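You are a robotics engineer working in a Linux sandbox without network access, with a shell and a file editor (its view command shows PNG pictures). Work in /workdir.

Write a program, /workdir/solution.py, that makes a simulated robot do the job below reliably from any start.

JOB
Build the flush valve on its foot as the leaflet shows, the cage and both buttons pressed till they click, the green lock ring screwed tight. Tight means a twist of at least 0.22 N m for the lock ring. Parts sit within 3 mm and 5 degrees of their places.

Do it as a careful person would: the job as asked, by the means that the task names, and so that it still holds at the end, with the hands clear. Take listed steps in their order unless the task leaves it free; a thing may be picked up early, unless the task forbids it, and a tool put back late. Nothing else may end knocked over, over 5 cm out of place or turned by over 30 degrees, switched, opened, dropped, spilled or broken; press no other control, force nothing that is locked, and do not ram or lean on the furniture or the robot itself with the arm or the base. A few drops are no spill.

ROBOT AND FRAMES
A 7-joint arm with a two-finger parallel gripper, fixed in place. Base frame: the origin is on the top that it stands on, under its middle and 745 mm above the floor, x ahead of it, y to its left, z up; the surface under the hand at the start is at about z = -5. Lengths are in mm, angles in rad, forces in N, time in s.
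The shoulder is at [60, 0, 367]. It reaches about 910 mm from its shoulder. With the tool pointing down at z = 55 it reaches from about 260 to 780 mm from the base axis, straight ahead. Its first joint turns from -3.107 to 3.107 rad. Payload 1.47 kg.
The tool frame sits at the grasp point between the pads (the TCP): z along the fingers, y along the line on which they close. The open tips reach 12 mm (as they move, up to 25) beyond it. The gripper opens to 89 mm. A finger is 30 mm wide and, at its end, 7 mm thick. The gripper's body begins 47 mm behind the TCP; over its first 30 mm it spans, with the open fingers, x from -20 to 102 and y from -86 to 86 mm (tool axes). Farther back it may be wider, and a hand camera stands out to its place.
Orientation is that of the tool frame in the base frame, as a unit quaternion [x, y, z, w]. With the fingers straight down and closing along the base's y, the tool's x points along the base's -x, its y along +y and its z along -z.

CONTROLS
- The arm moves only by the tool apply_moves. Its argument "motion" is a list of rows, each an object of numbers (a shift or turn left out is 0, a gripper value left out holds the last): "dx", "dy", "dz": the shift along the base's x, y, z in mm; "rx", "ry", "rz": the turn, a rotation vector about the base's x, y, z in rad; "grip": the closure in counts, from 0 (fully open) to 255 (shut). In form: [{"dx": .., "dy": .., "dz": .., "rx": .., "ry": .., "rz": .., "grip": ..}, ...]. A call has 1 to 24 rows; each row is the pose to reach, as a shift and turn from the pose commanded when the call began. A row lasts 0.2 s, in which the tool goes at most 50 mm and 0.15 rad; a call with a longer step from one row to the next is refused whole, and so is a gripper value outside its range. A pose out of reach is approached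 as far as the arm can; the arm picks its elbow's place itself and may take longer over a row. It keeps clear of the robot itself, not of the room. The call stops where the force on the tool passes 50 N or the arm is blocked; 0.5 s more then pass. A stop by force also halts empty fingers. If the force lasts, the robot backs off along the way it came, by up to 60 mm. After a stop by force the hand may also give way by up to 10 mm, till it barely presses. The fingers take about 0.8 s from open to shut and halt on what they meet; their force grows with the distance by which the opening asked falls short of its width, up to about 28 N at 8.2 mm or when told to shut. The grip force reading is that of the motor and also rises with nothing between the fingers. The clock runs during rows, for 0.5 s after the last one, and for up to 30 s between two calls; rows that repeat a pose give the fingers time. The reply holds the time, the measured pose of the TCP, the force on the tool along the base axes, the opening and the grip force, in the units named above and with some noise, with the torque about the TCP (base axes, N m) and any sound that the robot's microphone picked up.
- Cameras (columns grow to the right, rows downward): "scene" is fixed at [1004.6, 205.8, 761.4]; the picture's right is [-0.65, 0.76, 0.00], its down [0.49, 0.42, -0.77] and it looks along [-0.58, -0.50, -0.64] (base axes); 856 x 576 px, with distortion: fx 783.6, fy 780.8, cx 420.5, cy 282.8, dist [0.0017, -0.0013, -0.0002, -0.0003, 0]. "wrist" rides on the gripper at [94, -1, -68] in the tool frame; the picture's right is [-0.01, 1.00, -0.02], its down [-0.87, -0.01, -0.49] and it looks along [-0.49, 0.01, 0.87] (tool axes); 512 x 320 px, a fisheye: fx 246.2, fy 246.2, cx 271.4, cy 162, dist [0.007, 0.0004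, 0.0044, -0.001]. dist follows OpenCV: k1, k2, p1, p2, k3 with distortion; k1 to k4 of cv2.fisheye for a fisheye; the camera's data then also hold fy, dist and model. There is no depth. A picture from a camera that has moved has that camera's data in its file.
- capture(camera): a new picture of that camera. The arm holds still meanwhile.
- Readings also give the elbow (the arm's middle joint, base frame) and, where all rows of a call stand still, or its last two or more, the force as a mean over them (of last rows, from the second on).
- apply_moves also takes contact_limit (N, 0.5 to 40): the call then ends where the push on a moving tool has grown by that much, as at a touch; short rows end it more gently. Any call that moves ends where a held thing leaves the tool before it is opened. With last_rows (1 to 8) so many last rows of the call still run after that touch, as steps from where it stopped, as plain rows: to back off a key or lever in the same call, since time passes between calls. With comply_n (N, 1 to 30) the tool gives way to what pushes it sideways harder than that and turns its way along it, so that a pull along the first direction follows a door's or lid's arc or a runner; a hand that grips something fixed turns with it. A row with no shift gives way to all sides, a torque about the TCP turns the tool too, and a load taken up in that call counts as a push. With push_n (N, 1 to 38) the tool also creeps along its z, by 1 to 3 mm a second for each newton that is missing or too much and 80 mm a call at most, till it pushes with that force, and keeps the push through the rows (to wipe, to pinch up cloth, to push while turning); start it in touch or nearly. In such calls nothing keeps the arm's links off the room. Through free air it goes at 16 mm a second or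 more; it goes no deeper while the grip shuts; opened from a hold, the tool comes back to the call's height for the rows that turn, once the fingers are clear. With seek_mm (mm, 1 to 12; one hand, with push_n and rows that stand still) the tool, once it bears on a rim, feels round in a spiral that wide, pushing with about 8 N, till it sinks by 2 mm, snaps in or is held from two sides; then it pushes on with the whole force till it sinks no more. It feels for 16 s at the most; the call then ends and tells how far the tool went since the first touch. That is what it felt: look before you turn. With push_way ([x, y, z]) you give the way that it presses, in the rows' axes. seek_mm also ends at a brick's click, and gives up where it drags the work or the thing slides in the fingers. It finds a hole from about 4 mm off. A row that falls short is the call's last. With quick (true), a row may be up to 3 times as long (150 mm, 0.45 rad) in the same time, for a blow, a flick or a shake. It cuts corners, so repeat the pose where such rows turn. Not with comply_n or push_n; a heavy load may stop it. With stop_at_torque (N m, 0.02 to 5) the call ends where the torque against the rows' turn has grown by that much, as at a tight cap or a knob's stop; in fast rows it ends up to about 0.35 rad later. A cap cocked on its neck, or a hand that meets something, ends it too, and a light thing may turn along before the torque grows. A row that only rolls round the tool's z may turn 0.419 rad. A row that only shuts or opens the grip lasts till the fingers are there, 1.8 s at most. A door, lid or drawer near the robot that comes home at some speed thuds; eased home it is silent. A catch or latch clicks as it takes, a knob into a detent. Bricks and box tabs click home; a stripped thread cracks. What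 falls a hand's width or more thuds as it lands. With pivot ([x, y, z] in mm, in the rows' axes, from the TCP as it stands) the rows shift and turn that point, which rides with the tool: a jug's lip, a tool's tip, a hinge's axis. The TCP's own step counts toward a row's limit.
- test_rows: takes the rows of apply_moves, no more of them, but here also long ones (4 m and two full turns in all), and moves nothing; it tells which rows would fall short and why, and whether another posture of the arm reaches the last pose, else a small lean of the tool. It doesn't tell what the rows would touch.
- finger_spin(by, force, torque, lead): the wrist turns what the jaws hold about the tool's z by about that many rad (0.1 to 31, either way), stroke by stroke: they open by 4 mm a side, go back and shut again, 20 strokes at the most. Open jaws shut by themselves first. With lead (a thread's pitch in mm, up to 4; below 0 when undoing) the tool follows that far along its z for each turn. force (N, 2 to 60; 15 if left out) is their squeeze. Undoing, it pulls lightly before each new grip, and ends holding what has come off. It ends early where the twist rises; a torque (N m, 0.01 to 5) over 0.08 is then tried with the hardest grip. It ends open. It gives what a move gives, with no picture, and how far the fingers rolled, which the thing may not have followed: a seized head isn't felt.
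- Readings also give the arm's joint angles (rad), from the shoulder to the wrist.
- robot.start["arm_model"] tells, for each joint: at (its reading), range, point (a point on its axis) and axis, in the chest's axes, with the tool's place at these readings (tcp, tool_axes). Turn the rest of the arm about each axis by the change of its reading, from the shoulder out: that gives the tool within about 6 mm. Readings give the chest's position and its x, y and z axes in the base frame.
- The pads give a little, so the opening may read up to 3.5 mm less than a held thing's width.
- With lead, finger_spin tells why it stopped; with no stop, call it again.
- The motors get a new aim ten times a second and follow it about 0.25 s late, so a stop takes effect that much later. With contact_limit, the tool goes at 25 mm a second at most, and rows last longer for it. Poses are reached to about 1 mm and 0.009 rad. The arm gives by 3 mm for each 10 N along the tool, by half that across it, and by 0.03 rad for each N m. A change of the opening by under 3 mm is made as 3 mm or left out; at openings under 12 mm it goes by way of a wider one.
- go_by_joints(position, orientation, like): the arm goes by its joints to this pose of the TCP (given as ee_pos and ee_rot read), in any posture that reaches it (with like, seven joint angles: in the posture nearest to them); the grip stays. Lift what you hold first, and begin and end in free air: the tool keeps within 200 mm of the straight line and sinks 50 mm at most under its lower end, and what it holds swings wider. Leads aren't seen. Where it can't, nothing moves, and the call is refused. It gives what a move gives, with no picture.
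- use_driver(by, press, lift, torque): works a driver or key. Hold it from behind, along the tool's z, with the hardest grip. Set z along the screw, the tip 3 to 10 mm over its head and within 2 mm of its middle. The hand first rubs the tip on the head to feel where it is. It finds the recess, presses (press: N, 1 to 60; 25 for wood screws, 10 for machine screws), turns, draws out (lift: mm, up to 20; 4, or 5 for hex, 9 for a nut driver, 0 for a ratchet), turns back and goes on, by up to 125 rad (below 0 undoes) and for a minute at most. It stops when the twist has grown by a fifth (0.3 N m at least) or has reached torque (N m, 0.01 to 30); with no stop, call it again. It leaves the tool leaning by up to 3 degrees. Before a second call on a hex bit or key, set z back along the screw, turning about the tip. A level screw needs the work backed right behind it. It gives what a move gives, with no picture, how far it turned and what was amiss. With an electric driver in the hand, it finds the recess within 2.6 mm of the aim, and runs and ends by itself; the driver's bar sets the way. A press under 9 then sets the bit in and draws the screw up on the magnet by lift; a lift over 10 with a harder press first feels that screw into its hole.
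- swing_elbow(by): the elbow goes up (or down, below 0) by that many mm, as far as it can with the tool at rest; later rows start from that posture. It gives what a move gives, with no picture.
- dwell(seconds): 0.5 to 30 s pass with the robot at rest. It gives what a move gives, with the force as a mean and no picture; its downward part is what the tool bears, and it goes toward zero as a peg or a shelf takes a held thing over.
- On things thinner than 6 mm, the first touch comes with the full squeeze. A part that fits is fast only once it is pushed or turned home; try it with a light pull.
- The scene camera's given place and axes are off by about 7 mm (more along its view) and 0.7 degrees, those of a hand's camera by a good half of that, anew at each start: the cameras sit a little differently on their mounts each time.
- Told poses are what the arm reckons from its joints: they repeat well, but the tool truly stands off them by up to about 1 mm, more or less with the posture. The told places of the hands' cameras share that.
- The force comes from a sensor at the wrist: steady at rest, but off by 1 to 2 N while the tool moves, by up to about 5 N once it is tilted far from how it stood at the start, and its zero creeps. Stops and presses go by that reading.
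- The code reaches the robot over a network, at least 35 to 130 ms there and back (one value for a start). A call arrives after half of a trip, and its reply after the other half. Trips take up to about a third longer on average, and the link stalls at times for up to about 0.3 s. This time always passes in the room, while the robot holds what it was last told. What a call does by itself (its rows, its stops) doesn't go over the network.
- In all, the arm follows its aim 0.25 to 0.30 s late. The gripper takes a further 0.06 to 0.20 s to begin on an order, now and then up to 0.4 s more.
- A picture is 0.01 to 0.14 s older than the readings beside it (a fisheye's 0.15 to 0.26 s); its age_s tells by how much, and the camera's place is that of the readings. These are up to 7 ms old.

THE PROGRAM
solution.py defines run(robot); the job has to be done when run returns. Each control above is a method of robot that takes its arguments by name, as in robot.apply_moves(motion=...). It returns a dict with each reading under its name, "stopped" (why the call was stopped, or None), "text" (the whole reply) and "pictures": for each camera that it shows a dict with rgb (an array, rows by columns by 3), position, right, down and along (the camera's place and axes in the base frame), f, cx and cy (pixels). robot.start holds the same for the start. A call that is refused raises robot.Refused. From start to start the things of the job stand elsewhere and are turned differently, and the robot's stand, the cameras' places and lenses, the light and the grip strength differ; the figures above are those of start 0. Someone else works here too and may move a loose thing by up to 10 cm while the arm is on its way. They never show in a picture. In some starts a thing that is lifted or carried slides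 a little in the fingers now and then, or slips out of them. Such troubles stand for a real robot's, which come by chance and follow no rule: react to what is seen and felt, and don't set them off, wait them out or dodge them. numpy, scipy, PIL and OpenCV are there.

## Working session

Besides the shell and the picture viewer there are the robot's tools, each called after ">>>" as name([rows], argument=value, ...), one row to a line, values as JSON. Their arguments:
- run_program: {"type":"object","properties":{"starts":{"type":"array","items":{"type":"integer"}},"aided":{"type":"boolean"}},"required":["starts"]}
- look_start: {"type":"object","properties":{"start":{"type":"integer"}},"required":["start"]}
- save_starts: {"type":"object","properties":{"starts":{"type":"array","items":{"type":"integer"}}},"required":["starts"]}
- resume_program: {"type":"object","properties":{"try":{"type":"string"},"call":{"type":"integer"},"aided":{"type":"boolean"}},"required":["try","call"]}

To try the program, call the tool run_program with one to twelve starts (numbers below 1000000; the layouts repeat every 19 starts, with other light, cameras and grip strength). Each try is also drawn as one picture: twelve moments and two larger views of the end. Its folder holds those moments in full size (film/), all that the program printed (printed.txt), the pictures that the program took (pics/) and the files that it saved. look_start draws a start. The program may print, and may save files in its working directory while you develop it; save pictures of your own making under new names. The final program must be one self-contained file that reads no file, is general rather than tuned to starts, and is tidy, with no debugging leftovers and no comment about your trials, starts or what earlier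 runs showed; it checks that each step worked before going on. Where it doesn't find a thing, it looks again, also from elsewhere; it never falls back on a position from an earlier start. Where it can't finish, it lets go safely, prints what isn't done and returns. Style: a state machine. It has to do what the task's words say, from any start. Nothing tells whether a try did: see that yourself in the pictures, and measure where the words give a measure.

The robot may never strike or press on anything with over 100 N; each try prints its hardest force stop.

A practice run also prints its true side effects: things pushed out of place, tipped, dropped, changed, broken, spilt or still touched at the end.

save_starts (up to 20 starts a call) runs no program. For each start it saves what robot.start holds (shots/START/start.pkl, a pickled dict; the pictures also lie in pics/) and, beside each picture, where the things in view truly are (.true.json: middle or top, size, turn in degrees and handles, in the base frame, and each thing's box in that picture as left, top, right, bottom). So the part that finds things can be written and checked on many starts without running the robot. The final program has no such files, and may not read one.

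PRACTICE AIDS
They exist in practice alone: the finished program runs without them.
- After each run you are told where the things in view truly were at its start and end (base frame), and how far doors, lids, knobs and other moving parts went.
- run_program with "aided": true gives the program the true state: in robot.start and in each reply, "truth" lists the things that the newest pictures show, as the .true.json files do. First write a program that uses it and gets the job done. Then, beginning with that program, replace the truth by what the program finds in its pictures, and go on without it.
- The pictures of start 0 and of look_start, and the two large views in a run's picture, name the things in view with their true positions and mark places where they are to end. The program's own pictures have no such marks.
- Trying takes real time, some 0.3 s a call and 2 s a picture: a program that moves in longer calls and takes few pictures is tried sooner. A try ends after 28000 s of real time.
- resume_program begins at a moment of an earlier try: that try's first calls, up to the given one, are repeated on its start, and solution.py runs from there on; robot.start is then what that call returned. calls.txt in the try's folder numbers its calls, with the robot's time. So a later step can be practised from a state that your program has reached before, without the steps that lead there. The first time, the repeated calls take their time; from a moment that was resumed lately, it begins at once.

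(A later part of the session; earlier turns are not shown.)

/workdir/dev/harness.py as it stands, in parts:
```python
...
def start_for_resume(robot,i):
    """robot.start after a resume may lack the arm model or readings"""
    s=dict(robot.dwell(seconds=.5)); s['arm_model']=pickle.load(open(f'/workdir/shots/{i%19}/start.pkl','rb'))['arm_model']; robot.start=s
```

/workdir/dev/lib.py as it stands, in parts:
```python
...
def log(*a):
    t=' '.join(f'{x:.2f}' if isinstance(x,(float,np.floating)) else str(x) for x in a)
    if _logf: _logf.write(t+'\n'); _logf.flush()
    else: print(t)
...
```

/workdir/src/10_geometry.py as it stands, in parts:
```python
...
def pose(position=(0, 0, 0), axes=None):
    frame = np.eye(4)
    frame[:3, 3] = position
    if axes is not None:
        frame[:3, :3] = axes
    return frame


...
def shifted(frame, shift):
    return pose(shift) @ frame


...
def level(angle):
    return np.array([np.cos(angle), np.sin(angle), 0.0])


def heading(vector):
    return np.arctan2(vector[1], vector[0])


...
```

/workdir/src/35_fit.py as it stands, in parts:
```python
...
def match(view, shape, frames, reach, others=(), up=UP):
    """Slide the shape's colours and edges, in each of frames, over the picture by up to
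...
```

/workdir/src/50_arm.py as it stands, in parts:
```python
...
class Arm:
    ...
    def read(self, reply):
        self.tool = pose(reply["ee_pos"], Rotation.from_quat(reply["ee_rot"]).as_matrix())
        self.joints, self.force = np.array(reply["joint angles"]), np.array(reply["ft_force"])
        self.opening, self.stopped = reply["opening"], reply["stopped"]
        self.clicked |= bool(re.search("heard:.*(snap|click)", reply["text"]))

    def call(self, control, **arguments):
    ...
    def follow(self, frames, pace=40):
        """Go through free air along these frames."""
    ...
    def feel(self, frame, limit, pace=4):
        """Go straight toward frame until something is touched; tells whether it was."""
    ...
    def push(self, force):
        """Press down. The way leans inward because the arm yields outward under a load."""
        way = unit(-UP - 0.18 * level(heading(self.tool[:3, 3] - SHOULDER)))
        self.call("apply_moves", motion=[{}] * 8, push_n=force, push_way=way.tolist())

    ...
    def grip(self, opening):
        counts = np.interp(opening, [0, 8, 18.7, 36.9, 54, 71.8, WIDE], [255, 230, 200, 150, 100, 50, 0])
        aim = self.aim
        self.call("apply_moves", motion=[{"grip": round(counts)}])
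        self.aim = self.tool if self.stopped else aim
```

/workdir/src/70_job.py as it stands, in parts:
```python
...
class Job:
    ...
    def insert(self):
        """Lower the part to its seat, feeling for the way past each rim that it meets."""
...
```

>>> resume_program(try="028_start32", call=188, aided=true)

```text
start 32: the program ran to its end; ended at 434 s after 16 calls; force stops 0; side effects: none; picture: runs/035_start32/film.png
truly, at the start (base frame, mm): valve seal middle [483.0, -274.0, -2.0], turned 99.0 degrees; overflow tube middle [267.0, -31.0, 43.0], turned -170.0 degrees; float middle [371.0, -45.0, 4.0], turned -62.0 degrees; button bracket middle [215.0, -240.0, 0.0], turned -161.0 degrees; valve cage middle [155.0, -279.0, 17.0], turned -6.0 degrees; lock ring middle [510.0, -106.0, 2.0], turned 86.0 degrees; full flush button middle [601.0, -289.0, -2.0], turned 144.0 degrees; half flush button middle [633.0, -25.0, -4.0], turned -28.0 degrees; button stand middle [595.0, -218.0, 3.0], turned -153.0 degrees
truly, at the end (base frame, mm): valve seal middle [335.0, -174.0, 30.0], turned 102.0 degrees; overflow tube middle [335.0, -175.0, 78.0], turned -169.0 degrees; button bracket middle [335.0, -163.0, 105.0], turned -178.0 degrees; valve cage middle [335.0, -172.0, 69.0], turned -177.0 degrees; lock ring middle [335.0, -175.0, 120.0], turned 172.0 degrees; full flush button middle [601.0, -289.0, -2.0], turned 144.0 degrees; half flush button middle [633.0, -25.0, -4.0], turned -28.0 degrees; leaflet middle [375.0, -447.0, 123.0], turned 179.0 degrees; button stand middle [595.0, -218.0, 3.0], turned -153.0 degrees
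shut 415.4 [334.4, -173.6, 146.5] [-0.1, 0.5, 0.3] [-0.05, -0.01, -0.01] 49.3 [] [([335.0, -172.0, 69.0], None), ([335.0, -175.0, 122.0], None)]
turn 416.7 [334.8, -173.5, 146.4] [2.0, 1.5, 0.1] [0.02, -0.02, 0.02] 49.3 [] [([335.0, -172.0, 69.0], None), ([335.0, -175.0, 121.0], None)]
turn 417.9 [335.3, -174.1, 146.2] [3.5, 1.0, 0.1] [0.0, 0.19, 0.04] 49.3 [] [([335.0, -172.0, 69.0], None), ([335.0, -175.0, 121.0], None)]
turn 419.2 [335.5, -174.5, 146.0] [3.3, -1.2, 0.2] [0.04, 0.01, 0.03] 49.3 [] [([335.0, -172.0, 69.0], None), ([335.0, -175.0, 121.0], None)]
turn 420.5 [335.5, -175.1, 145.7] [2.7, -1.4, 0.0] [0.02, -0.07, 0.02] 49.3 [] [([335.0, -172.0, 69.0], None), ([335.0, -175.0, 121.0], None)]
shut 425.4 [334.3, -174.1, 145.5] [-0.2, 0.7, 0.5] [-0.1, -0.01, -0.02] 49.7 [] [([335.0, -172.0, 69.0], None), ([335.0, -175.0, 121.0], None)]
turn 426.7 [334.7, -174.1, 145.5] [2.3, 1.6, 0.0] [0.03, -0.01, 0.03] 49.7 [] [([335.0, -172.0, 69.0], None), ([335.0, -175.0, 121.0], None)]
turn 427.9 [335.0, -174.3, 145.3] [2.6, 2.1, -0.1] [-0.06, 0.01, 0.03] 49.7 [] [([335.0, -172.0, 69.0], None), ([335.0, -175.0, 120.0], None)]
turn 429.2 [335.2, -174.5, 145.1] [3.3, -0.4, 0.2] [0.02, -0.02, 0.03] 49.7 [] [([335.0, -172.0, 69.0], None), ([335.0, -175.0, 120.0], None)]
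turn 430.4 [335.1, -174.9, 144.7] [2.8, -0.4, 0.1] [-0.03, -0.05, 0.03] 49.7 [] [([335.0, -172.0, 69.0], None), ([335.0, -175.0, 120.0], None)]
```

>>> resume_program(try="028_start32", call=188, aided=true)

```text
start 32: the program ran to its end; ended at 521 s after 12 calls; force stops 0; side effects: none; picture: runs/036_start32/film.png
truly, at the start (base frame, mm): valve seal middle [483.0, -274.0, -2.0], turned 99.0 degrees; overflow tube middle [267.0, -31.0, 43.0], turned -170.0 degrees; float middle [371.0, -45.0, 4.0], turned -62.0 degrees; button bracket middle [215.0, -240.0, 0.0], turned -161.0 degrees; valve cage middle [155.0, -279.0, 17.0], turned -6.0 degrees; lock ring middle [510.0, -106.0, 2.0], turned 86.0 degrees; full flush button middle [601.0, -289.0, -2.0], turned 144.0 degrees; half flush button middle [633.0, -25.0, -4.0], turned -28.0 degrees; button stand middle [595.0, -218.0, 3.0], turned -153.0 degrees
truly, at the end (base frame, mm): valve seal middle [335.0, -174.0, 30.0], turned 102.0 degrees; overflow tube middle [335.0, -175.0, 78.0], turned -169.0 degrees; button bracket middle [335.0, -162.0, 105.0], turned -179.0 degrees; valve cage middle [335.0, -172.0, 69.0], turned -177.0 degrees; lock ring middle [335.0, -175.0, 117.0], turned -89.0 degrees; full flush button middle [601.0, -289.0, -2.0], turned 144.0 degrees; half flush button middle [633.0, -25.0, -4.0], turned -28.0 degrees; leaflet middle [375.0, -447.0, 123.0], turned 179.0 degrees; button stand middle [595.0, -218.0, 3.0], turned -153.0 degrees
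spin 431.1 [335.0, -174.0, 145.5] [-0.1, 0.4, -0.1] [-0.04, -0.02, 0.0] 72.7 ['fingers rolled: 2.601', 'strokes: 3'] [([335.0, -172.0, 69.0], None), ([335.0, -175.0, 121.0], None)]
spin 447.8 [334.9, -174.7, 144.7] [-0.3, 0.1, 0.1] [-0.03, -0.05, -0.01] 73.4 ['fingers rolled: 2.601', 'strokes: 3'] [([335.0, -172.0, 69.0], None), ([335.0, -175.0, 120.0], None)]
spin 464.7 [335.6, -174.3, 144.4] [-0.4, 0.5, 0.2] [-0.08, -0.06, 0.0] 73.4 ['fingers rolled: 2.601', 'strokes: 2'] [([335.0, -172.0, 69.0], None), ([335.0, -175.0, 119.0], None)]
spin 480.6 [335.2, -174.9, 143.7] [0.0, 0.5, 0.1] [-0.07, -0.01, -0.01] 74.2 ['fingers rolled: 2.601', 'strokes: 2'] [([335.0, -172.0, 69.0], None), ([335.0, -175.0, 118.0], None)]
spin 504.7 [335.3, -175.1, 143.8] [-0.2, 0.2, 0.1] [-0.03, -0.03, -0.01] 74.2 ['fingers rolled: 2.601', 'strokes: 3'] [([335.0, -172.0, 69.0], None), ([335.0, -175.0, 117.0], None)]
spin 520.8 [335.7, -175.2, 143.2] [-0.1, 0.2, 0.2] [-0.03, -0.02, 0.0] 74.5 ['fingers rolled: 2.601', 'strokes: 2'] [([335.0, -172.0, 69.0], None), ([335.0, -175.0, 117.0], None)]
```

```bash
cd /workdir && cat > solution.py <<'E'
import os
def run(robot):
    def show(r,tag):
        print(tag,r['clock'],r['ee_pos'],r['ft_force'],r['joint angles'][6],r['opening'],[l[:40] for l in r['text'].split('\n') if l.startswith(('heard','stop','fingers','strokes'))],[(t['centre']) for t in r.get('truth') or [] if t['name'] in('valve cage','lock ring')])
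    n=len([d for d in os.listdir('/workdir/runs') if d>'037'])
    for k in range(4):
        r=robot.finger_spin(by=[31,8,31][n-1],force=[20,20,8][n-1],torque=.35,lead=2); show(r,'spin'); robot.capture(camera='scene')
        if r['stopped']: break
E
```

```text
(no output)
```

>>> resume_program(try="028_start32", call=188, aided=true)

```text
start 32: the program ran to its end; ended at 503 s after 4 calls; force stops 0; side effects: none; picture: runs/037_start32/film.png
truly, at the start (base frame, mm): valve seal middle [483.0, -274.0, -2.0], turned 99.0 degrees; overflow tube middle [267.0, -31.0, 43.0], turned -170.0 degrees; float middle [371.0, -45.0, 4.0], turned -62.0 degrees; button bracket middle [215.0, -240.0, 0.0], turned -161.0 degrees; valve cage middle [155.0, -279.0, 17.0], turned -6.0 degrees; lock ring middle [510.0, -106.0, 2.0], turned 86.0 degrees; full flush button middle [601.0, -289.0, -2.0], turned 144.0 degrees; half flush button middle [633.0, -25.0, -4.0], turned -28.0 degrees; button stand middle [595.0, -218.0, 3.0], turned -153.0 degrees
truly, at the end (base frame, mm): valve seal middle [335.0, -174.0, 30.0], turned 102.0 degrees; overflow tube middle [335.0, -175.0, 78.0], turned -169.0 degrees; button bracket middle [335.0, -162.0, 105.0], turned -179.0 degrees; valve cage middle [335.0, -172.0, 69.0], turned -177.0 degrees; lock ring middle [335.0, -175.0, 116.0], turned 80.0 degrees; full flush button middle [601.0, -289.0, -2.0], turned 144.0 degrees; half flush button middle [633.0, -25.0, -4.0], turned -28.0 degrees; leaflet middle [375.0, -447.0, 123.0], turned 179.0 degrees; button stand middle [595.0, -218.0, 3.0], turned -153.0 degrees
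spin 480.0 [334.6, -174.5, 140.1] [-0.1, 0.7, -0.3] 2.738 73.1 ['fingers rolled: 17.977', 'strokes: 7'] [[335.0, -172.0, 69.0], [335.0, -175.0, 116.0]]
spin 502.8 [335.2, -174.5, 140.1] [-0.4, 0.0, -0.2] -0.454 72.7 ['fingers rolled: 0.716', 'strokes: 2', 'stopped: the twist at the wrist rose to '] [[335.0, -172.0, 69.0], [335.0, -175.0, 116.0]]
```

>>> resume_program(try="028_start32", call=188, aided=true)

```text
start 32: the program ran to its end; ended at 511 s after 6 calls; force stops 0; side effects: none; picture: runs/038_start32/film.png
truly, at the start (base frame, mm): valve seal middle [483.0, -274.0, -2.0], turned 99.0 degrees; overflow tube middle [267.0, -31.0, 43.0], turned -170.0 degrees; float middle [371.0, -45.0, 4.0], turned -62.0 degrees; button bracket middle [215.0, -240.0, 0.0], turned -161.0 degrees; valve cage middle [155.0, -279.0, 17.0], turned -6.0 degrees; lock ring middle [510.0, -106.0, 2.0], turned 86.0 degrees; full flush button middle [601.0, -289.0, -2.0], turned 144.0 degrees; half flush button middle [633.0, -25.0, -4.0], turned -28.0 degrees; button stand middle [595.0, -218.0, 3.0], turned -153.0 degrees
truly, at the end (base frame, mm): valve seal middle [335.0, -174.0, 30.0], turned 102.0 degrees; overflow tube middle [335.0, -175.0, 78.0], turned -169.0 degrees; button bracket middle [335.0, -162.0, 105.0], turned -179.0 degrees; valve cage middle [335.0, -172.0, 69.0], turned -177.0 degrees; lock ring middle [335.0, -175.0, 116.0], turned 78.0 degrees; full flush button middle [601.0, -289.0, -2.0], turned 144.0 degrees; half flush button middle [633.0, -25.0, -4.0], turned -28.0 degrees; leaflet middle [375.0, -447.0, 123.0], turned 179.0 degrees; button stand middle [595.0, -218.0, 3.0], turned -153.0 degrees
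spin 445.4 [334.0, -174.8, 144.0] [-0.4, 0.4, 0.1] 2.168 73.1 ['fingers rolled: 7.994', 'strokes: 4'] [[335.0, -172.0, 69.0], [335.0, -175.0, 119.0]]
spin 484.6 [334.7, -174.5, 141.3] [-0.1, 0.5, -0.1] 0.771 73.1 ['fingers rolled: 7.994', 'strokes: 4'] [[335.0, -172.0, 69.0], [335.0, -175.0, 116.0]]
spin 510.4 [334.7, -174.3, 141.0] [-0.4, 0.3, 0.2] -0.41 72.7 ['fingers rolled: 2.845', 'strokes: 4', 'stopped: the twist at the wrist rose to '] [[335.0, -172.0, 69.0], [335.0, -175.0, 116.0]]
```

>>> resume_program(try="028_start32", call=188, aided=true)

```text
start 32: the program ran to its end; ended at 501 s after 4 calls; force stops 0; side effects: none; picture: runs/039_start32/film.png
truly, at the start (base frame, mm): valve seal middle [483.0, -274.0, -2.0], turned 99.0 degrees; overflow tube middle [267.0, -31.0, 43.0], turned -170.0 degrees; float middle [371.0, -45.0, 4.0], turned -62.0 degrees; button bracket middle [215.0, -240.0, 0.0], turned -161.0 degrees; valve cage middle [155.0, -279.0, 17.0], turned -6.0 degrees; lock ring middle [510.0, -106.0, 2.0], turned 86.0 degrees; full flush button middle [601.0, -289.0, -2.0], turned 144.0 degrees; half flush button middle [633.0, -25.0, -4.0], turned -28.0 degrees; button stand middle [595.0, -218.0, 3.0], turned -153.0 degrees
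truly, at the end (base frame, mm): valve seal middle [335.0, -174.0, 30.0], turned 102.0 degrees; overflow tube middle [335.0, -175.0, 78.0], turned -169.0 degrees; button bracket middle [335.0, -162.0, 105.0], turned -179.0 degrees; valve cage middle [335.0, -172.0, 69.0], turned -177.0 degrees; lock ring middle [335.0, -175.0, 116.0], turned 80.0 degrees; full flush button middle [601.0, -289.0, -2.0], turned 144.0 degrees; half flush button middle [633.0, -25.0, -4.0], turned -28.0 degrees; leaflet middle [375.0, -447.0, 123.0], turned 179.0 degrees; button stand middle [595.0, -218.0, 3.0], turned -153.0 degrees
spin 478.5 [335.3, -174.6, 140.9] [-0.3, 0.5, 0.1] 2.738 73.1 ['fingers rolled: 17.977', 'strokes: 7'] [[335.0, -172.0, 69.0], [335.0, -175.0, 116.0]]
spin 500.6 [334.9, -174.5, 140.6] [-0.1, 0.2, 0.2] -0.443 72.7 ['fingers rolled: 0.716', 'strokes: 2', 'stopped: the twist at the wrist rose to '] [[335.0, -172.0, 69.0], [335.0, -175.0, 116.0]]
```

```bash
cd /workdir && cat runs/*/log.txt runs/*/printed.txt | grep -o "heard: [a-z ,;]*" | sort | uniq -c; cat > solution.py <<'E'
import sys; sys.path.insert(0,'/workdir/dev')
import harness,os
from lib import *
def run(robot):
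    harness.start_for_resume(robot,32); a=Arm(robot)
    def show(tag):
        r=robot.capture(camera='scene'); print(tag,a.tool[:3,3],a.force,a.clicked,[(t['centre'],t['tilt']) for t in r.get('truth') or [] if t['name'] in('valve cage','lock ring')])
    a.grip(60); T=pose([334.3,-174.4,-10.2+143+25],a.tool[:3,:3]); a.follow([shifted(T,10*UP)]); a.grip(33)
    a.feel(shifted(T,-12*UP),3,3); show('feel')
    for f in (15,28,38):
        if not a.clicked: a.push(f); show(f)
    a.push(2); show(2)
E
```

```text
      3 heard: pop
     45 heard: snap
      7 heard: snap 
     11 heard: thud 
      1 heard: thud, thud 
```

>>> resume_program(try="028_start32", call=189, aided=true)

```text
start 32: the program ran to its end; ended at 469 s after 14 calls; force stops 1, the hardest at 50 N; side effects: fv lock is still touched; picture: runs/040_start32/film.png
truly, at the start (base frame, mm): valve seal middle [483.0, -274.0, -2.0], turned 99.0 degrees; overflow tube middle [267.0, -31.0, 43.0], turned -170.0 degrees; float middle [371.0, -45.0, 4.0], turned -62.0 degrees; button bracket middle [215.0, -240.0, 0.0], turned -161.0 degrees; valve cage middle [155.0, -279.0, 17.0], turned -6.0 degrees; lock ring middle [510.0, -106.0, 2.0], turned 86.0 degrees; full flush button middle [601.0, -289.0, -2.0], turned 144.0 degrees; half flush button middle [633.0, -25.0, -4.0], turned -28.0 degrees; button stand middle [595.0, -218.0, 3.0], turned -153.0 degrees
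truly, at the end (base frame, mm): valve seal middle [335.0, -174.0, 30.0], turned 102.0 degrees; overflow tube middle [335.0, -175.0, 78.0], turned -168.0 degrees; button bracket middle [335.0, -162.0, 105.0], turned -178.0 degrees; valve cage middle [335.0, -171.0, 69.0], turned -178.0 degrees; lock ring middle [335.0, -174.0, 120.0], turned -43.0 degrees; full flush button middle [601.0, -289.0, -2.0], turned 144.0 degrees; half flush button middle [633.0, -25.0, -4.0], turned -28.0 degrees; leaflet middle [375.0, -447.0, 123.0], turned 179.0 degrees; button stand middle [595.0, -218.0, 3.0], turned -153.0 degrees
feel [ 334.6 -174.8  156.1] [-0.7  0.7  0.9] False [([335.0, -171.0, 69.0], 0), ([335.0, -174.0, 120.0], 0)]
15 [ 335.2 -175.   155.9] [-3.3  1.3 16.3] False [([336.0, -172.0, 69.0], 0), ([336.0, -175.0, 120.0], 0)]
28 [ 335.6 -173.5  154.2] [-5.8  7.4 30.9] False [([336.0, -172.0, 68.0], 0), ([336.0, -175.0, 118.0], 0)]
38 [ 335.7 -174.   150.4] [-1.   0.6  6. ] False [([335.0, -172.0, 69.0], 0), ([335.0, -175.0, 120.0], 0)]
2 [ 336.3 -174.4  154.9] [-0.7  0.3  4.4] False [([335.0, -171.0, 69.0], 0), ([335.0, -174.0, 120.0], 0)]
```

```bash
cd /workdir && cp solution.py dev/sol_repress.py; grep -B12 -A25 "heard: pop" runs/0{22,23,24}*/log.txt | grep -E "==|heard|TROUBLE|push_n" | cut -c1-220; cat > solution.py <<'E'
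def run(robot):
    print(robot.start['text'][-200:])
E
```

```text
runs/023_start1/log.txt-== insert ['full flush button'] call 280 cpu 90
runs/023_start1/log.txt-== press ['full flush button'] call 281 cpu 90
runs/023_start1/log.txt-   # 282 apply {'push_n': 12, 'n': 8} 623.50 [306.8, -190.6, 181.7] F [-3.8, 3.4, 14.2] o 21.70 mean force: [-3.59, 3.03, 13.0]
runs/023_start1/log.txt-   # 283 apply {'push_n': 20, 'n': 8} 625.80 [306.9, -190.6, 181.6] F [-6.4, 3.7, 21.0] o 21.70 mean force: [-6.2, 3.78, 20.86]
runs/023_start1/log.txt-   # 284 apply {'push_n': 28, 'n': 8} 627.90 [307.8, -190.4, 177.4] F [-6.4, 5.8, 27.9] o 21.70 mean force: [-6.88, 6.03, 27.62]
runs/023_start1/log.txt-   # 285 apply {'push_n': 38, 'n': 8} 630.30 [308.2, -190.2, 158.9] F [0.0, 2.1, 28.8] o 21.10 mean force: [-2.21, 4.68, 28.9]
runs/023_start1/log.txt-   # 286 apply {'push_n': 2, 'n': 8} 632.60 [307.8, -190.1, 158.9] F [5.3, -2.7, 1.9] o 21.10 mean force: [6.47, -2.11, 3.02]
runs/023_start1/log.txt-TROUBLE press ['full flush button'] the full flush button does not click
runs/023_start1/log.txt-== recover ['full flush button'] call 286 cpu 90
runs/023_start1/log.txt:   # 288 apply {'n': 11} 637.50 [302.9, -187.8, 213.9] F [-1.2, 0.1, -0.2] o 21.10 heard: pop
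runs/023_start1/log.txt-TROUBLE recover ['full flush button'] the arm fell short
runs/023_start1/log.txt-== recover ['full flush button'] call 288 cpu 90
runs/023_start1/log.txt-== carry ['full flush button'] call 290 cpu 90
runs/023_start1/log.txt-TROUBLE carry ['full flush button'] the full flush button cannot be placed as it is held
runs/023_start1/log.txt-== recover ['full flush button'] call 290 cpu 90
runs/023_start1/log.txt-== carry ['full flush button'] call 292 cpu 90
runs/023_start1/log.txt-TROUBLE carry ['full flush button'] the full flush button cannot be placed as it is held
runs/023_start1/log.txt-== recover ['full flush button'] call 292 cpu 90
runs/023_start1/log.txt-== locate ['full flush button'] call 297 cpu 91
runs/023_start1/log.txt-== approach ['full flush button'] call 298 cpu 91
runs/023_start5/log.txt-== insert ['full flush button'] call 333 cpu 134
runs/023_start5/log.txt-== press ['full flush button'] call 334 cpu 134
runs/023_start5/log.txt-   # 335 apply {'push_n': 12, 'n': 8} 778.10 [563.3, -83.1, 180.3] F [-5.8, 0.4, 14.5] o 22.00 mean force: [-4.94, 0.37, 12.09]
runs/023_start5/log.txt-   # 336 apply {'push_n': 20, 'n': 8} 780.40 [563.4, -83.2, 180.2] F [-8.1, 1.1, 21.1] o 22.00 mean force: [-8.05, 1.23, 20.76]
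runs/023_start5/log.txt-   # 337 apply {'push_n': 28, 'n': 8} 782.60 [564.0, -83.7, 175.7] F [-7.9, -0.4, 27.9] o 21.60 mean force: [-8.7, 0.51, 27.01]
runs/023_start5/log.txt-   # 338 apply {'push_n': 38, 'n': 8} 784.90 [564.9, -84.7, 154.7] F [-0.2, -0.9, 29.7] o 21.20 mean force: [-3.34, -1.01, 28.78]
runs/023_start5/log.txt-   # 339 apply {'push_n': 2, 'n': 8} 787.10 [564.4, -84.3, 154.7] F [11.8, -4.1, 0.7] o 21.20 mean force: [10.68, -3.69, 3.87]
runs/023_start5/log.txt-TROUBLE press ['full flush button'] the full flush button does not click
runs/023_start5/log.txt-== recover ['full flush button'] call 339 cpu 134
runs/023_start5/log.txt:   # 341 apply {'n': 11} 792.00 [558.7, -81.9, 213.9] F [-0.1, 0.2, 0.1] o 21.20 heard: pop
runs/023_start5/log.txt-TROUBLE recover ['full flush button'] the arm fell short
runs/023_start5/log.txt-== recover ['full flush button'] call 341 cpu 134
runs/023_start5/log.txt-== carry ['full flush button'] call 343 cpu 134
runs/023_start5/log.txt-TROUBLE carry ['full flush button'] the full flush button cannot be placed as it is held
runs/023_start5/log.txt-== recover ['full flush button'] call 343 cpu 134
runs/023_start5/log.txt-== carry ['full flush button'] call 345 cpu 134
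runs/023_start5/log.txt-TROUBLE carry ['full flush button'] the full flush button cannot be placed as it is held
runs/023_start5/log.txt-== recover ['full flush button'] call 345 cpu 134
runs/023_start5/log.txt-== locate ['full flush button'] call 350 cpu 135
runs/023_start5/log.txt-== approach ['full flush button'] call 351 cpu 137
```

>>> resume_program(try="028_start32", call=207)

```text
start 32: the program ran to its end; ended at 524 s after 0 calls; force stops 0; side effects: none; picture: runs/041_start32/film.png
truly, at the start (base frame, mm): valve seal middle [483.0, -274.0, -2.0], turned 99.0 degrees; overflow tube middle [267.0, -31.0, 43.0], turned -170.0 degrees; float middle [371.0, -45.0, 4.0], turned -62.0 degrees; button bracket middle [215.0, -240.0, 0.0], turned -161.0 degrees; valve cage middle [155.0, -279.0, 17.0], turned -6.0 degrees; lock ring middle [510.0, -106.0, 2.0], turned 86.0 degrees; full flush button middle [601.0, -289.0, -2.0], turned 144.0 degrees; half flush button middle [633.0, -25.0, -4.0], turned -28.0 degrees; button stand middle [595.0, -218.0, 3.0], turned -153.0 degrees
truly, at the end (base frame, mm): valve seal middle [335.0, -174.0, 30.0], turned 102.0 degrees; overflow tube middle [335.0, -175.0, 78.0], turned -169.0 degrees; button bracket middle [335.0, -162.0, 105.0], turned -180.0 degrees; valve cage middle [335.0, -172.0, 69.0], turned -178.0 degrees; lock ring middle [335.0, -175.0, 116.0], turned 78.0 degrees; full flush button middle [601.0, -289.0, -2.0], turned 144.0 degrees; half flush button middle [633.0, -25.0, -4.0], turned -28.0 degrees; leaflet middle [375.0, -447.0, 123.0], turned 179.0 degrees; button stand middle [595.0, -218.0, 3.0], turned -153.0 degrees
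664.0]
chest position: [0.0, -0.0, 366.9]
chest axes: [[1.0, 0.0, 0.0], [0.0, 1.0, 0.0], [0.0, 0.0, 1.0]]
fingers rolled: 10.193
strokes: 6
stopped: the twist at the wrist rose to the torque asked for
```

```bash
cd /workdir && sed -n 208,270p runs/028_start32/calls.txt | awk '{printf "%s %s %s | ", $1,$2,substr($4,1,5)}' | sed 's/-[0-9]* / /g'; echo; grep -E "push_n|heard" runs/029_start32/log.txt | cut -c1-200; grep -B3 -A3 "heard: snap" runs/029_start32/log.txt | head -8 | cut -c1-200
```

```text
208 525.1 apply | 209 527.2 apply | 210 527.3 captu | 211 530.5 apply | 212 530.6 captu | 213 534.5 apply | 214 534.7 captu | 215 534.9 captu | 216 539.0 apply | 217 540.4 apply | 218 540.6 captu | 219 542.1 apply | 220 543.0 apply | 221 546.8 apply | 222 548.7 apply | 223 548.8 captu | 224 550.1 apply | 225 552.2 apply | 226 556.9 apply | 227 558.5 apply | 228 558.7 captu | 229 560.0 apply | 230 562.9 apply | 231 564.4 apply | 232 566.4 apply | 233 567.7 apply | 234 572.4 apply | 235 575.0 apply | 236 577.3 apply | 237 579.6 apply | 238 581.8 apply | 239 583.9 apply | 240 584.0 captu | 241 584.3 captu | 242 589.3 apply | 243 590.6 apply | 244 590.7 captu | 245 592.3 apply | 246 593.2 apply | 247 597.0 apply | 248 598.9 apply | 249 599.0 captu | 250 600.5 apply | 251 602.6 apply | 252 607.3 apply | 253 611.0 apply | 254 611.1 captu | 255 612.8 apply | 256 615.1 apply | 257 617.4 apply | 258 618.4 apply | 259 620.5 apply | 260 621.8 apply | 261 626.4 apply | 262 627.5 apply | 263 630.3 apply | 264 632.5 apply | 265 634.8 apply | 266 636.9 apply | 267 637.0 captu | 268 640.4 apply | 
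   # 39 apply {'push_n': 35, 'seek_mm': 4, 'n': 3} 104.90 [333.1, -174.1, 50.3] F [-0.7, 0.7, 1.5] o 17.30 mean force: [-1.17, 0.99, 14.48] / the tool went since the first touch: [-2.1, 0.7, -33.7] / 
   # 127 apply {'push_n': 15, 'n': 8} 294.80 [334.6, -174.9, 121.9] F [-2.9, 1.3, 15.1] o 36.70 mean force: [-2.8, 1.45, 14.46]
   # 128 apply {'push_n': 28, 'n': 8} 297.00 [334.5, -174.8, 118.5] F [-6.0, 3.7, 29.6] o 36.70 mean force: [-6.14, 2.65, 26.93] / heard: snap
   # 129 apply {'push_n': 2, 'n': 8} 299.30 [334.2, -174.6, 118.5] F [-0.3, -2.2, 2.4] o 36.70 mean force: [-0.44, -1.51, 3.31]
   # 167 apply {'push_n': 10, 'seek_mm': 4, 'n': 3} 365.00 [333.7, -173.7, 142.9] F [0.5, 0.1, 0.3] o 49.30 mean force: [-1.2, 2.1, 6.82] / the tool went since the first touch: [-1.1, 0.7, -11.2] / st
   # 201 apply {'push_n': 15, 'n': 8} 508.20 [323.5, -131.2, 187.3] F [-1.6, 1.2, 15.6] o 0.00 mean force: [-1.68, 0.96, 14.8]
   # 202 apply {'push_n': 28, 'n': 8} 510.40 [324.0, -131.8, 186.4] F [-5.4, 2.0, 29.4] o 0.00 mean force: [-5.06, 2.34, 28.17] / heard: snap
   # 203 apply {'push_n': 2, 'n': 8} 512.70 [321.9, -130.9, 186.5] F [-1.2, 0.7, 3.1] o 0.00 mean force: [-1.17, 0.62, 4.54]
   # 228 apply {'push_n': 15, 'n': 8} 561.90 [346.2, -130.4, 186.3] F [-2.8, 1.9, 15.0] o 0.00 mean force: [-2.61, 1.91, 14.32] / heard: snap
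   # 229 apply {'push_n': 2, 'n': 8} 564.10 [344.8, -130.3, 186.2] F [-0.9, 0.5, 2.9] o 0.00 mean force: [-0.9, 0.66, 3.49]
feel [ 0.4  -0.5   1.22]
== press ['valve cage'] call 126 cpu 70
   # 127 apply {'push_n': 15, 'n': 8} 294.80 [334.6, -174.9, 121.9] F [-2.9, 1.3, 15.1] o 36.70 mean force: [-2.8, 1.45, 14.46]
   # 128 apply {'push_n': 28, 'n': 8} 297.00 [334.5, -174.8, 118.5] F [-6.0, 3.7, 29.6] o 36.70 mean force: [-6.14, 2.65, 26.93] / heard: snap
   # 129 apply {'push_n': 2, 'n': 8} 299.30 [334.2, -174.6, 118.5] F [-0.3, -2.2, 2.4] o 36.70 mean force: [-0.44, -1.51, 3.31]
== verify ['valve cage'] call 129 cpu 70
   # 130 apply {'n': 1, 'grip': 121} 300.30 [333.8, -173.7, 117.5] F [0.0, 0.3, 0.2] o 46.80 mean force: [-0.12, -0.37, 0.73]
--
```

>>> resume_program(try="028_start32", call=237)

```text
start 32: the program ran to its end; ended at 579 s after 0 calls; force stops 0; side effects: fv half is still touched; picture: runs/042_start32/film.png
truly, at the start (base frame, mm): valve seal middle [483.0, -274.0, -2.0], turned 99.0 degrees; overflow tube middle [267.0, -31.0, 43.0], turned -170.0 degrees; float middle [371.0, -45.0, 4.0], turned -62.0 degrees; button bracket middle [215.0, -240.0, 0.0], turned -161.0 degrees; valve cage middle [155.0, -279.0, 17.0], turned -6.0 degrees; lock ring middle [510.0, -106.0, 2.0], turned 86.0 degrees; full flush button middle [601.0, -289.0, -2.0], turned 144.0 degrees; half flush button middle [633.0, -25.0, -4.0], turned -28.0 degrees; button stand middle [595.0, -218.0, 3.0], turned -153.0 degrees
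truly, at the end (base frame, mm): valve seal middle [335.0, -174.0, 30.0], turned 102.0 degrees; overflow tube middle [335.0, -175.0, 78.0], turned -169.0 degrees; button bracket middle [335.0, -162.0, 104.0], turned -179.0 degrees; valve cage middle [335.0, -172.0, 68.0], turned -178.0 degrees; lock ring middle [335.0, -175.0, 115.0], turned 78.0 degrees; full flush button middle [601.0, -289.0, -2.0], turned 144.0 degrees; half flush button middle [324.0, -131.0, 130.0], turned 14.0 degrees; leaflet middle [375.0, -447.0, 123.0], turned 179.0 degrees; button stand middle [595.0, -218.0, 3.0], turned -153.0 degrees
0, 652.0]
joints allow a turn about the tool's z of: [2.443, -4.538]
chest position: [-0.1, -0.0, 366.9]
chest axes: [[1.0, 0.0, 0.0004], [0.0, 1.0, -0.0001], [-0.0004, 0.0001, 1.0]]
heard: snap, snap
```

```bash
cd /workdir && python3 - <<'E'
s=open('dev/sol_repress.py').read()
s=s.replace("    a.grip(60); T=","    a.follow([shifted(a.tool,6*UP)],3); show('lift'); a.feel(shifted(a.tool,-10*UP),5,3); show('down')\n    a.grip(60); T=")
open('solution.py','w').write(s)
E
```

```text
(no output)
```

>>> resume_program(try="028_start32", call=189, aided=true)

```text
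start 32: the program crashed; ended at 472 s after 17 calls; force stops 0; side effects: fv tube is still touched; picture: runs/043_start32/film.png
truly, at the start (base frame, mm): valve seal middle [483.0, -274.0, -2.0], turned 99.0 degrees; overflow tube middle [267.0, -31.0, 43.0], turned -170.0 degrees; float middle [371.0, -45.0, 4.0], turned -62.0 degrees; button bracket middle [215.0, -240.0, 0.0], turned -161.0 degrees; valve cage middle [155.0, -279.0, 17.0], turned -6.0 degrees; lock ring middle [510.0, -106.0, 2.0], turned 86.0 degrees; full flush button middle [601.0, -289.0, -2.0], turned 144.0 degrees; half flush button middle [633.0, -25.0, -4.0], turned -28.0 degrees; button stand middle [595.0, -218.0, 3.0], turned -153.0 degrees
truly, at the end (base frame, mm): valve seal middle [335.0, -174.0, 30.0], turned 101.0 degrees; overflow tube middle [335.0, -175.0, 78.0], turned -169.0 degrees; button bracket middle [335.0, -163.0, 105.0], turned 180.0 degrees; valve cage middle [335.0, -172.0, 69.0], turned -179.0 degrees; lock ring middle [335.0, -174.0, 120.0], turned -43.0 degrees; full flush button middle [601.0, -289.0, -2.0], turned 144.0 degrees; half flush button middle [633.0, -25.0, -4.0], turned -28.0 degrees; leaflet middle [375.0, -447.0, 123.0], turned 179.0 degrees; button stand middle [595.0, -218.0, 3.0], turned -153.0 degrees
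lift [ 335.2 -174.   151.6] [-0.1  0.2 -1. ] False [([335.0, -171.0, 76.0], 0), ([336.0, -174.0, 126.0], 0)]
down [ 335.6 -174.4  145.1] [-0.4  0.4  1. ] False [([336.0, -171.0, 70.0], 0), ([336.0, -175.0, 120.0], 0)]
feel [ 334.3 -174.3  156.1] [-0.3  0.5  1.1] False [([335.0, -172.0, 69.0], 0), ([336.0, -175.0, 120.0], 0)]
15 [ 335.  -174.6  155.9] [-3.1  1.5 16.1] False [([336.0, -172.0, 69.0], 0), ([336.0, -175.0, 120.0], 0)]
28 [ 335.1 -174.6  148.8] [-0.8  1.7 12.1] False [([335.0, -171.0, 69.0], 0), ([335.0, -174.0, 120.0], 0)]
38 [ 333.8 -174.   120.8] [ 4.1 -2.3 13.2] False [([334.0, -171.0, 70.0], 1), ([334.0, -174.0, 120.0], 1)]
Traceback (most recent call last):
  File "solution.py", line 13, in run
    a.push(2); show(2)
    ~~~~~~^^^
  File "/workdir/src/50_arm.py", line 92, in push
    self.call("apply_moves", motion=[{}] * 8, push_n=force, push_way=way.tolist())
    ~~~~~~~~~^^^^^^^^^^^^^^^^^^^^^^^^^^^^^^^^^^^^^^^^^^^^^^^^^^^^^^^^^^^^^^^^^^^^^
  File "/workdir/src/50_arm.py", line 30, in call
    raise Trouble("the part slipped out of the fingers")
lib.Trouble: the part slipped out of the fingers
```

```bash
cd /workdir && python3 - <<'E'
s=open('dev/sol_repress.py').read()
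s=s.replace("a.follow([shifted(T,10*UP)]); a.grip(33)","a.follow([shifted(T,10*UP)]); a.grip(0); T=T@pose([0,23,0]); a.follow([shifted(T,10*UP)])")
open('solution.py','w').write(s)
E
```

```text
(no output)
```

>>> resume_program(try="028_start32", call=189, aided=true)

```text
start 32: the program ran to its end; ended at 470 s after 15 calls; force stops 0; side effects: fv lock is still touched; picture: runs/044_start32/film.png
truly, at the start (base frame, mm): valve seal middle [483.0, -274.0, -2.0], turned 99.0 degrees; overflow tube middle [267.0, -31.0, 43.0], turned -170.0 degrees; float middle [371.0, -45.0, 4.0], turned -62.0 degrees; button bracket middle [215.0, -240.0, 0.0], turned -161.0 degrees; valve cage middle [155.0, -279.0, 17.0], turned -6.0 degrees; lock ring middle [510.0, -106.0, 2.0], turned 86.0 degrees; full flush button middle [601.0, -289.0, -2.0], turned 144.0 degrees; half flush button middle [633.0, -25.0, -4.0], turned -28.0 degrees; button stand middle [595.0, -218.0, 3.0], turned -153.0 degrees
truly, at the end (base frame, mm): valve seal middle [335.0, -174.0, 30.0], turned 102.0 degrees; overflow tube middle [335.0, -175.0, 78.0], turned -169.0 degrees; button bracket middle [335.0, -163.0, 105.0], turned -179.0 degrees; valve cage middle [335.0, -172.0, 69.0], turned -178.0 degrees; lock ring middle [336.0, -175.0, 120.0], turned -43.0 degrees; full flush button middle [601.0, -289.0, -2.0], turned 144.0 degrees; half flush button middle [633.0, -25.0, -4.0], turned -28.0 degrees; leaflet middle [375.0, -447.0, 123.0], turned 179.0 degrees; button stand middle [595.0, -218.0, 3.0], turned -153.0 degrees
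feel [ 330.5 -196.9  155.8] [-0.2  0.3 -0.1] False [([335.0, -171.0, 69.0], 0), ([335.0, -174.0, 120.0], 0)]
15 [ 331.5 -198.9  155.1] [-3.2 -0.6 15.4] False [([336.0, -172.0, 69.0], 1), ([336.0, -176.0, 119.0], 1)]
28 [ 332.4 -200.2  154.7] [-6.3 -0.8 30.7] False [([336.0, -173.0, 69.0], 2), ([337.0, -178.0, 119.0], 2)]
38 [ 332.1 -201.   154.6] [-7.8  0.1 39.8] False [([336.0, -173.0, 69.0], 2), ([337.0, -178.0, 119.0], 2)]
2 [ 331.3 -197.7  155.7] [-0.7  0.2  2.7] False [([335.0, -172.0, 69.0], 0), ([336.0, -175.0, 120.0], 0)]
```

```bash
cd /workdir && cat > dev/q2.py <<'E'
from lib import *
for f in sorted(glob.glob('/workdir/runs/02[459]_*/log.txt')):
    prev=None; out=[]
    for l in open(f):
        m=re.match(r"\s+# \d+ (\w+) (\{.*?\}) [\d.]+ (\[.*?\]) F (\[.*?\]) o ([\d.]+)",l)
        if not m: continue
        a,p,F=eval(m[2]),np.array(eval(m[3])),np.array(eval(m[4]))
        if a.get('push_n',0)>10 and 'seek_mm' not in a:
            u=level(heading(p-SHOULDER)); t=np.cross(UP,u); r=norm((p-SHOULDER)[:2])
            out.append('%s%d:Fz%.0f r%.1f t%.1f d%.1f,%.1f,%.1f%s'%('C' if float(m[5])>30 else 'B',a['push_n'],F[2],F@u,F@t,(p-prev)@u,(p-prev)@t,(p-prev)[2],'*'*l.count('snap')))
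        else: prev=p
    if out: print(f[14:25],round(r),' | '.join(out))
E
./py q2.py
```

```text
024_start2/ 421 C15:Fz15 r-5.7 t-0.8 d-0.1,-0.9,-1.3* | B15:Fz16 r-3.2 t0.4 d1.8,-0.9,-1.2* | B15:Fz16 r-2.8 t0.7 d1.3,0.6,-0.3 | B28:Fz28 r-7.0 t0.5 d1.6,0.8,-1.6*
024_start4/ 539 C15:Fz15 r-3.1 t-0.3 d1.0,-0.2,-0.2 | C28:Fz30 r-10.7 t-0.6 d0.3,-0.4,-2.9* | B15:Fz16 r-2.6 t0.8 d0.8,0.2,-1.6* | B15:Fz15 r-1.1 t0.9 d2.0,1.0,-0.6 | B28:Fz29 r-7.7 t0.4 d1.6,0.6,-1.4*
024_start6/ 345 C15:Fz16 r-3.3 t1.6 d1.2,0.8,-0.6 | C28:Fz32 r-6.9 t4.1 d1.7,0.8,-0.6 | C38:Fz41 r-9.2 t4.3 d2.1,1.2,-0.5 | C15:Fz17 r-2.9 t0.2 d1.3,-0.3,0.1 | C28:Fz29 r-6.9 t-0.7 d0.4,-0.3,-1.2* | B15:Fz15 r-2.5 t-1.4 d1.9,-0.2,-1.1* | B15:Fz16 r-2.6 t1.0 d1.4,0.2,-0.1 | B28:Fz29 r-7.1 t0.2 d1.6,0.6,-1.1*
024_start8/ 544 C15:Fz15 r-4.5 t-0.6 d0.5,-0.1,-0.2 | C28:Fz31 r-11.6 t-0.2 d0.1,0.5,-3.4* | B15:Fz16 r-2.2 t-0.0 d1.4,-0.9,-0.5 | B28:Fz29 r-7.8 t0.5 d1.2,-0.6,-1.3*
024_start9/ 340 C15:Fz15 r-3.3 t0.1 d0.8,-0.2,-0.1 | C28:Fz31 r-9.3 t0.6 d-0.1,0.2,-2.4* | B15:Fz17 r-3.7 t-1.0 d1.9,0.2,-1.3* | B15:Fz16 r-2.4 t0.2 d0.4,-0.1,-1.4*
025_start10 369 C15:Fz15 r-2.9 t-1.7 d0.5,0.1,-0.2 | C28:Fz29 r-9.3 t-2.6 d-0.2,-0.2,-1.0* | B15:Fz16 r-2.8 t-0.3 d1.5,-0.0,-1.2* | B15:Fz16 r-2.3 t0.5 d0.6,0.8,-0.2 | B28:Fz28 r-6.4 t1.8 d0.9,1.2,-1.5*
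025_start11 497 C15:Fz15 r-2.9 t-0.5 d0.6,0.5,-0.4 | C28:Fz28 r-6.6 t1.1 d-0.0,0.4,-3.6* | B15:Fz15 r-1.0 t0.9 d1.6,-0.2,-0.2 | B28:Fz31 r-6.4 t1.2 d2.0,0.0,-1.3* | B15:Fz15 r-1.9 t1.0 d1.4,-0.1,-1.7*
025_start12 271 B15:Fz16 r-3.6 t-0.9 d0.3,-0.4,-1.3* | B15:Fz16 r-2.4 t1.7 d0.5,0.4,-1.3*
025_start3/ 572 C15:Fz15 r-3.8 t0.3 d0.1,0.1,-0.2 | C28:Fz30 r-10.3 t-0.5 d-0.6,-0.2,-3.0* | B15:Fz16 r-4.3 t0.1 d0.6,0.3,-1.4* | B15:Fz16 r-2.4 t-0.5 d2.0,-1.0,-0.3 | B28:Fz30 r-8.2 t0.0 d1.1,-0.5,-1.3*
025_start6/ 346 C15:Fz17 r-3.6 t-1.4 d0.6,0.2,-0.4 | C28:Fz30 r-8.3 t-2.1 d0.4,-0.3,-3.2* | B15:Fz15 r-2.3 t0.8 d1.0,-0.2,-1.4* | B15:Fz14 r-2.1 t0.7 d0.8,0.4,-0.2 | B28:Fz29 r-6.6 t1.9 d1.9,1.0,-1.5*
025_start8/ 564 C15:Fz15 r-4.1 t-1.1 d0.4,0.1,-0.2 | C28:Fz30 r-11.0 t-1.9 d0.3,-0.3,-3.1* | B15:Fz16 r-2.4 t-0.8 d2.0,-0.9,-0.7 | B28:Fz28 r-6.7 t-0.4 d1.0,-0.3,-1.7* | B15:Fz16 r-2.1 t-0.3 d1.8,-0.5,-0.5 | B28:Fz30 r-7.6 t-0.8 d1.7,-0.3,-1.5*
029_start32 315 C15:Fz15 r-3.1 t-0.5 d0.3,-0.1,-0.2 | C28:Fz30 r-7.0 t-0.1 d0.1,-0.0,-3.6* | B15:Fz16 r-2.0 t0.4 d1.4,0.5,-0.5 | B28:Fz29 r-5.7 t-0.6 d2.1,0.2,-1.4* | B15:Fz15 r-3.3 t0.6 d0.7,0.6,-1.4*
```

```bash
cd /workdir && cat > solution.py <<'E'
import sys; sys.path.insert(0,'/workdir/dev')
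import harness,os
from lib import *
def run(robot):
    harness.start_for_resume(robot,32); a=Arm(robot)
    def show(tag):
        r=robot.capture(camera='scene'); print(tag,a.tool[:3,3],a.force,a.clicked,[(t['centre'],t['tilt']) for t in r.get('truth') or [] if t['name'] in('valve cage',)])
    a.grip(60); T=pose([334.3,-174.4,-10.2+116+23.3],a.tool[:3,:3]); a.follow([T],5); a.grip(0)
    a.feel(shifted(T,-12*UP),3,3); show('feel')
    start=a.tool; inward=-level(heading(start[:3,3]-SHOULDER)); total=np.zeros(3)
    for _ in range(14):
        down=min(2,.2*(40-a.force[2]))
        step=.7*((start-a.tool)[:3,3]+.15*a.force)*(1,1,0)+down*(.3*inward-UP)
        a.call('apply_moves',motion=[dict(zip(('dx','dy','dz'),step.tolist()))]*2); total+=step; show(total)
        if a.clicked or a.force[2]>38: break
    a.call('apply_moves',motion=[dict(zip(('dx','dy','dz'),(-total*s).tolist())) for s in(.3,.6,1,1)]); show('back')
E
```

```text
(no output)
```

>>> resume_program(try="028_start32", call=189, aided=true)

```text
start 32: the program ran to its end; ended at 470 s after 24 calls; force stops 0; side effects: fv lock is still touched; picture: runs/045_start32/film.png
truly, at the start (base frame, mm): valve seal middle [483.0, -274.0, -2.0], turned 99.0 degrees; overflow tube middle [267.0, -31.0, 43.0], turned -170.0 degrees; float middle [371.0, -45.0, 4.0], turned -62.0 degrees; button bracket middle [215.0, -240.0, 0.0], turned -161.0 degrees; valve cage middle [155.0, -279.0, 17.0], turned -6.0 degrees; lock ring middle [510.0, -106.0, 2.0], turned 86.0 degrees; full flush button middle [601.0, -289.0, -2.0], turned 144.0 degrees; half flush button middle [633.0, -25.0, -4.0], turned -28.0 degrees; button stand middle [595.0, -218.0, 3.0], turned -153.0 degrees
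truly, at the end (base frame, mm): valve seal middle [335.0, -174.0, 30.0], turned 102.0 degrees; overflow tube middle [335.0, -175.0, 78.0], turned -169.0 degrees; button bracket middle [334.0, -162.0, 104.0], turned -178.0 degrees; valve cage middle [335.0, -172.0, 68.0], turned -178.0 degrees; lock ring middle [335.0, -175.0, 119.0], turned -43.0 degrees; full flush button middle [601.0, -289.0, -2.0], turned 144.0 degrees; half flush button middle [633.0, -25.0, -4.0], turned -28.0 degrees; leaflet middle [375.0, -447.0, 123.0], turned 179.0 degrees; button stand middle [595.0, -218.0, 3.0], turned -153.0 degrees
feel [ 334.7 -174.6  129.7] [-0.5  0.7  0.8] False [([335.0, -172.0, 70.0], 0)]
[-0.56  0.4  -2.  ] [ 334.4 -174.6  129.6] [0.2 0.8 4.3] False [([335.0, -172.0, 69.0], 0)]
[-0.83  0.8  -4.  ] [ 334.9 -174.8  129.5] [-1.7  1.6  9.7] False [([335.0, -172.0, 69.0], 0)]
[-1.66  1.43 -6.  ] [ 335.  -174.6  129.5] [-2.3  1.5 14.1] False [([336.0, -172.0, 69.0], 0)]
[-2.62  1.91 -8.  ] [ 335.1 -174.4  129.4] [-2.1  1.5 18. ] False [([336.0, -172.0, 69.0], 0)]
[ -3.62   2.25 -10.  ] [ 335.2 -174.8  129.2] [-2.   2.6 21.8] False [([336.0, -172.0, 69.0], 0)]
[ -4.69   2.98 -12.  ] [ 334.7 -174.4  129.2] [-0.7  2.  23.7] False [([335.0, -172.0, 69.0], 0)]
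[ -5.27   3.38 -14.  ] [ 335.  -174.4  128.7] [-0.8  2.  27.2] False [([336.0, -172.0, 69.0], 1)]
[ -6.07   3.77 -16.  ] [ 334.3 -174.5  126.3] [-1.1  0.2 27.9] True [([335.0, -172.0, 68.0], 0)]
back [ 334.4 -174.5  126.4] [ 2.6 -1.  -2.7] True [([335.0, -172.0, 68.0], 0)]
```

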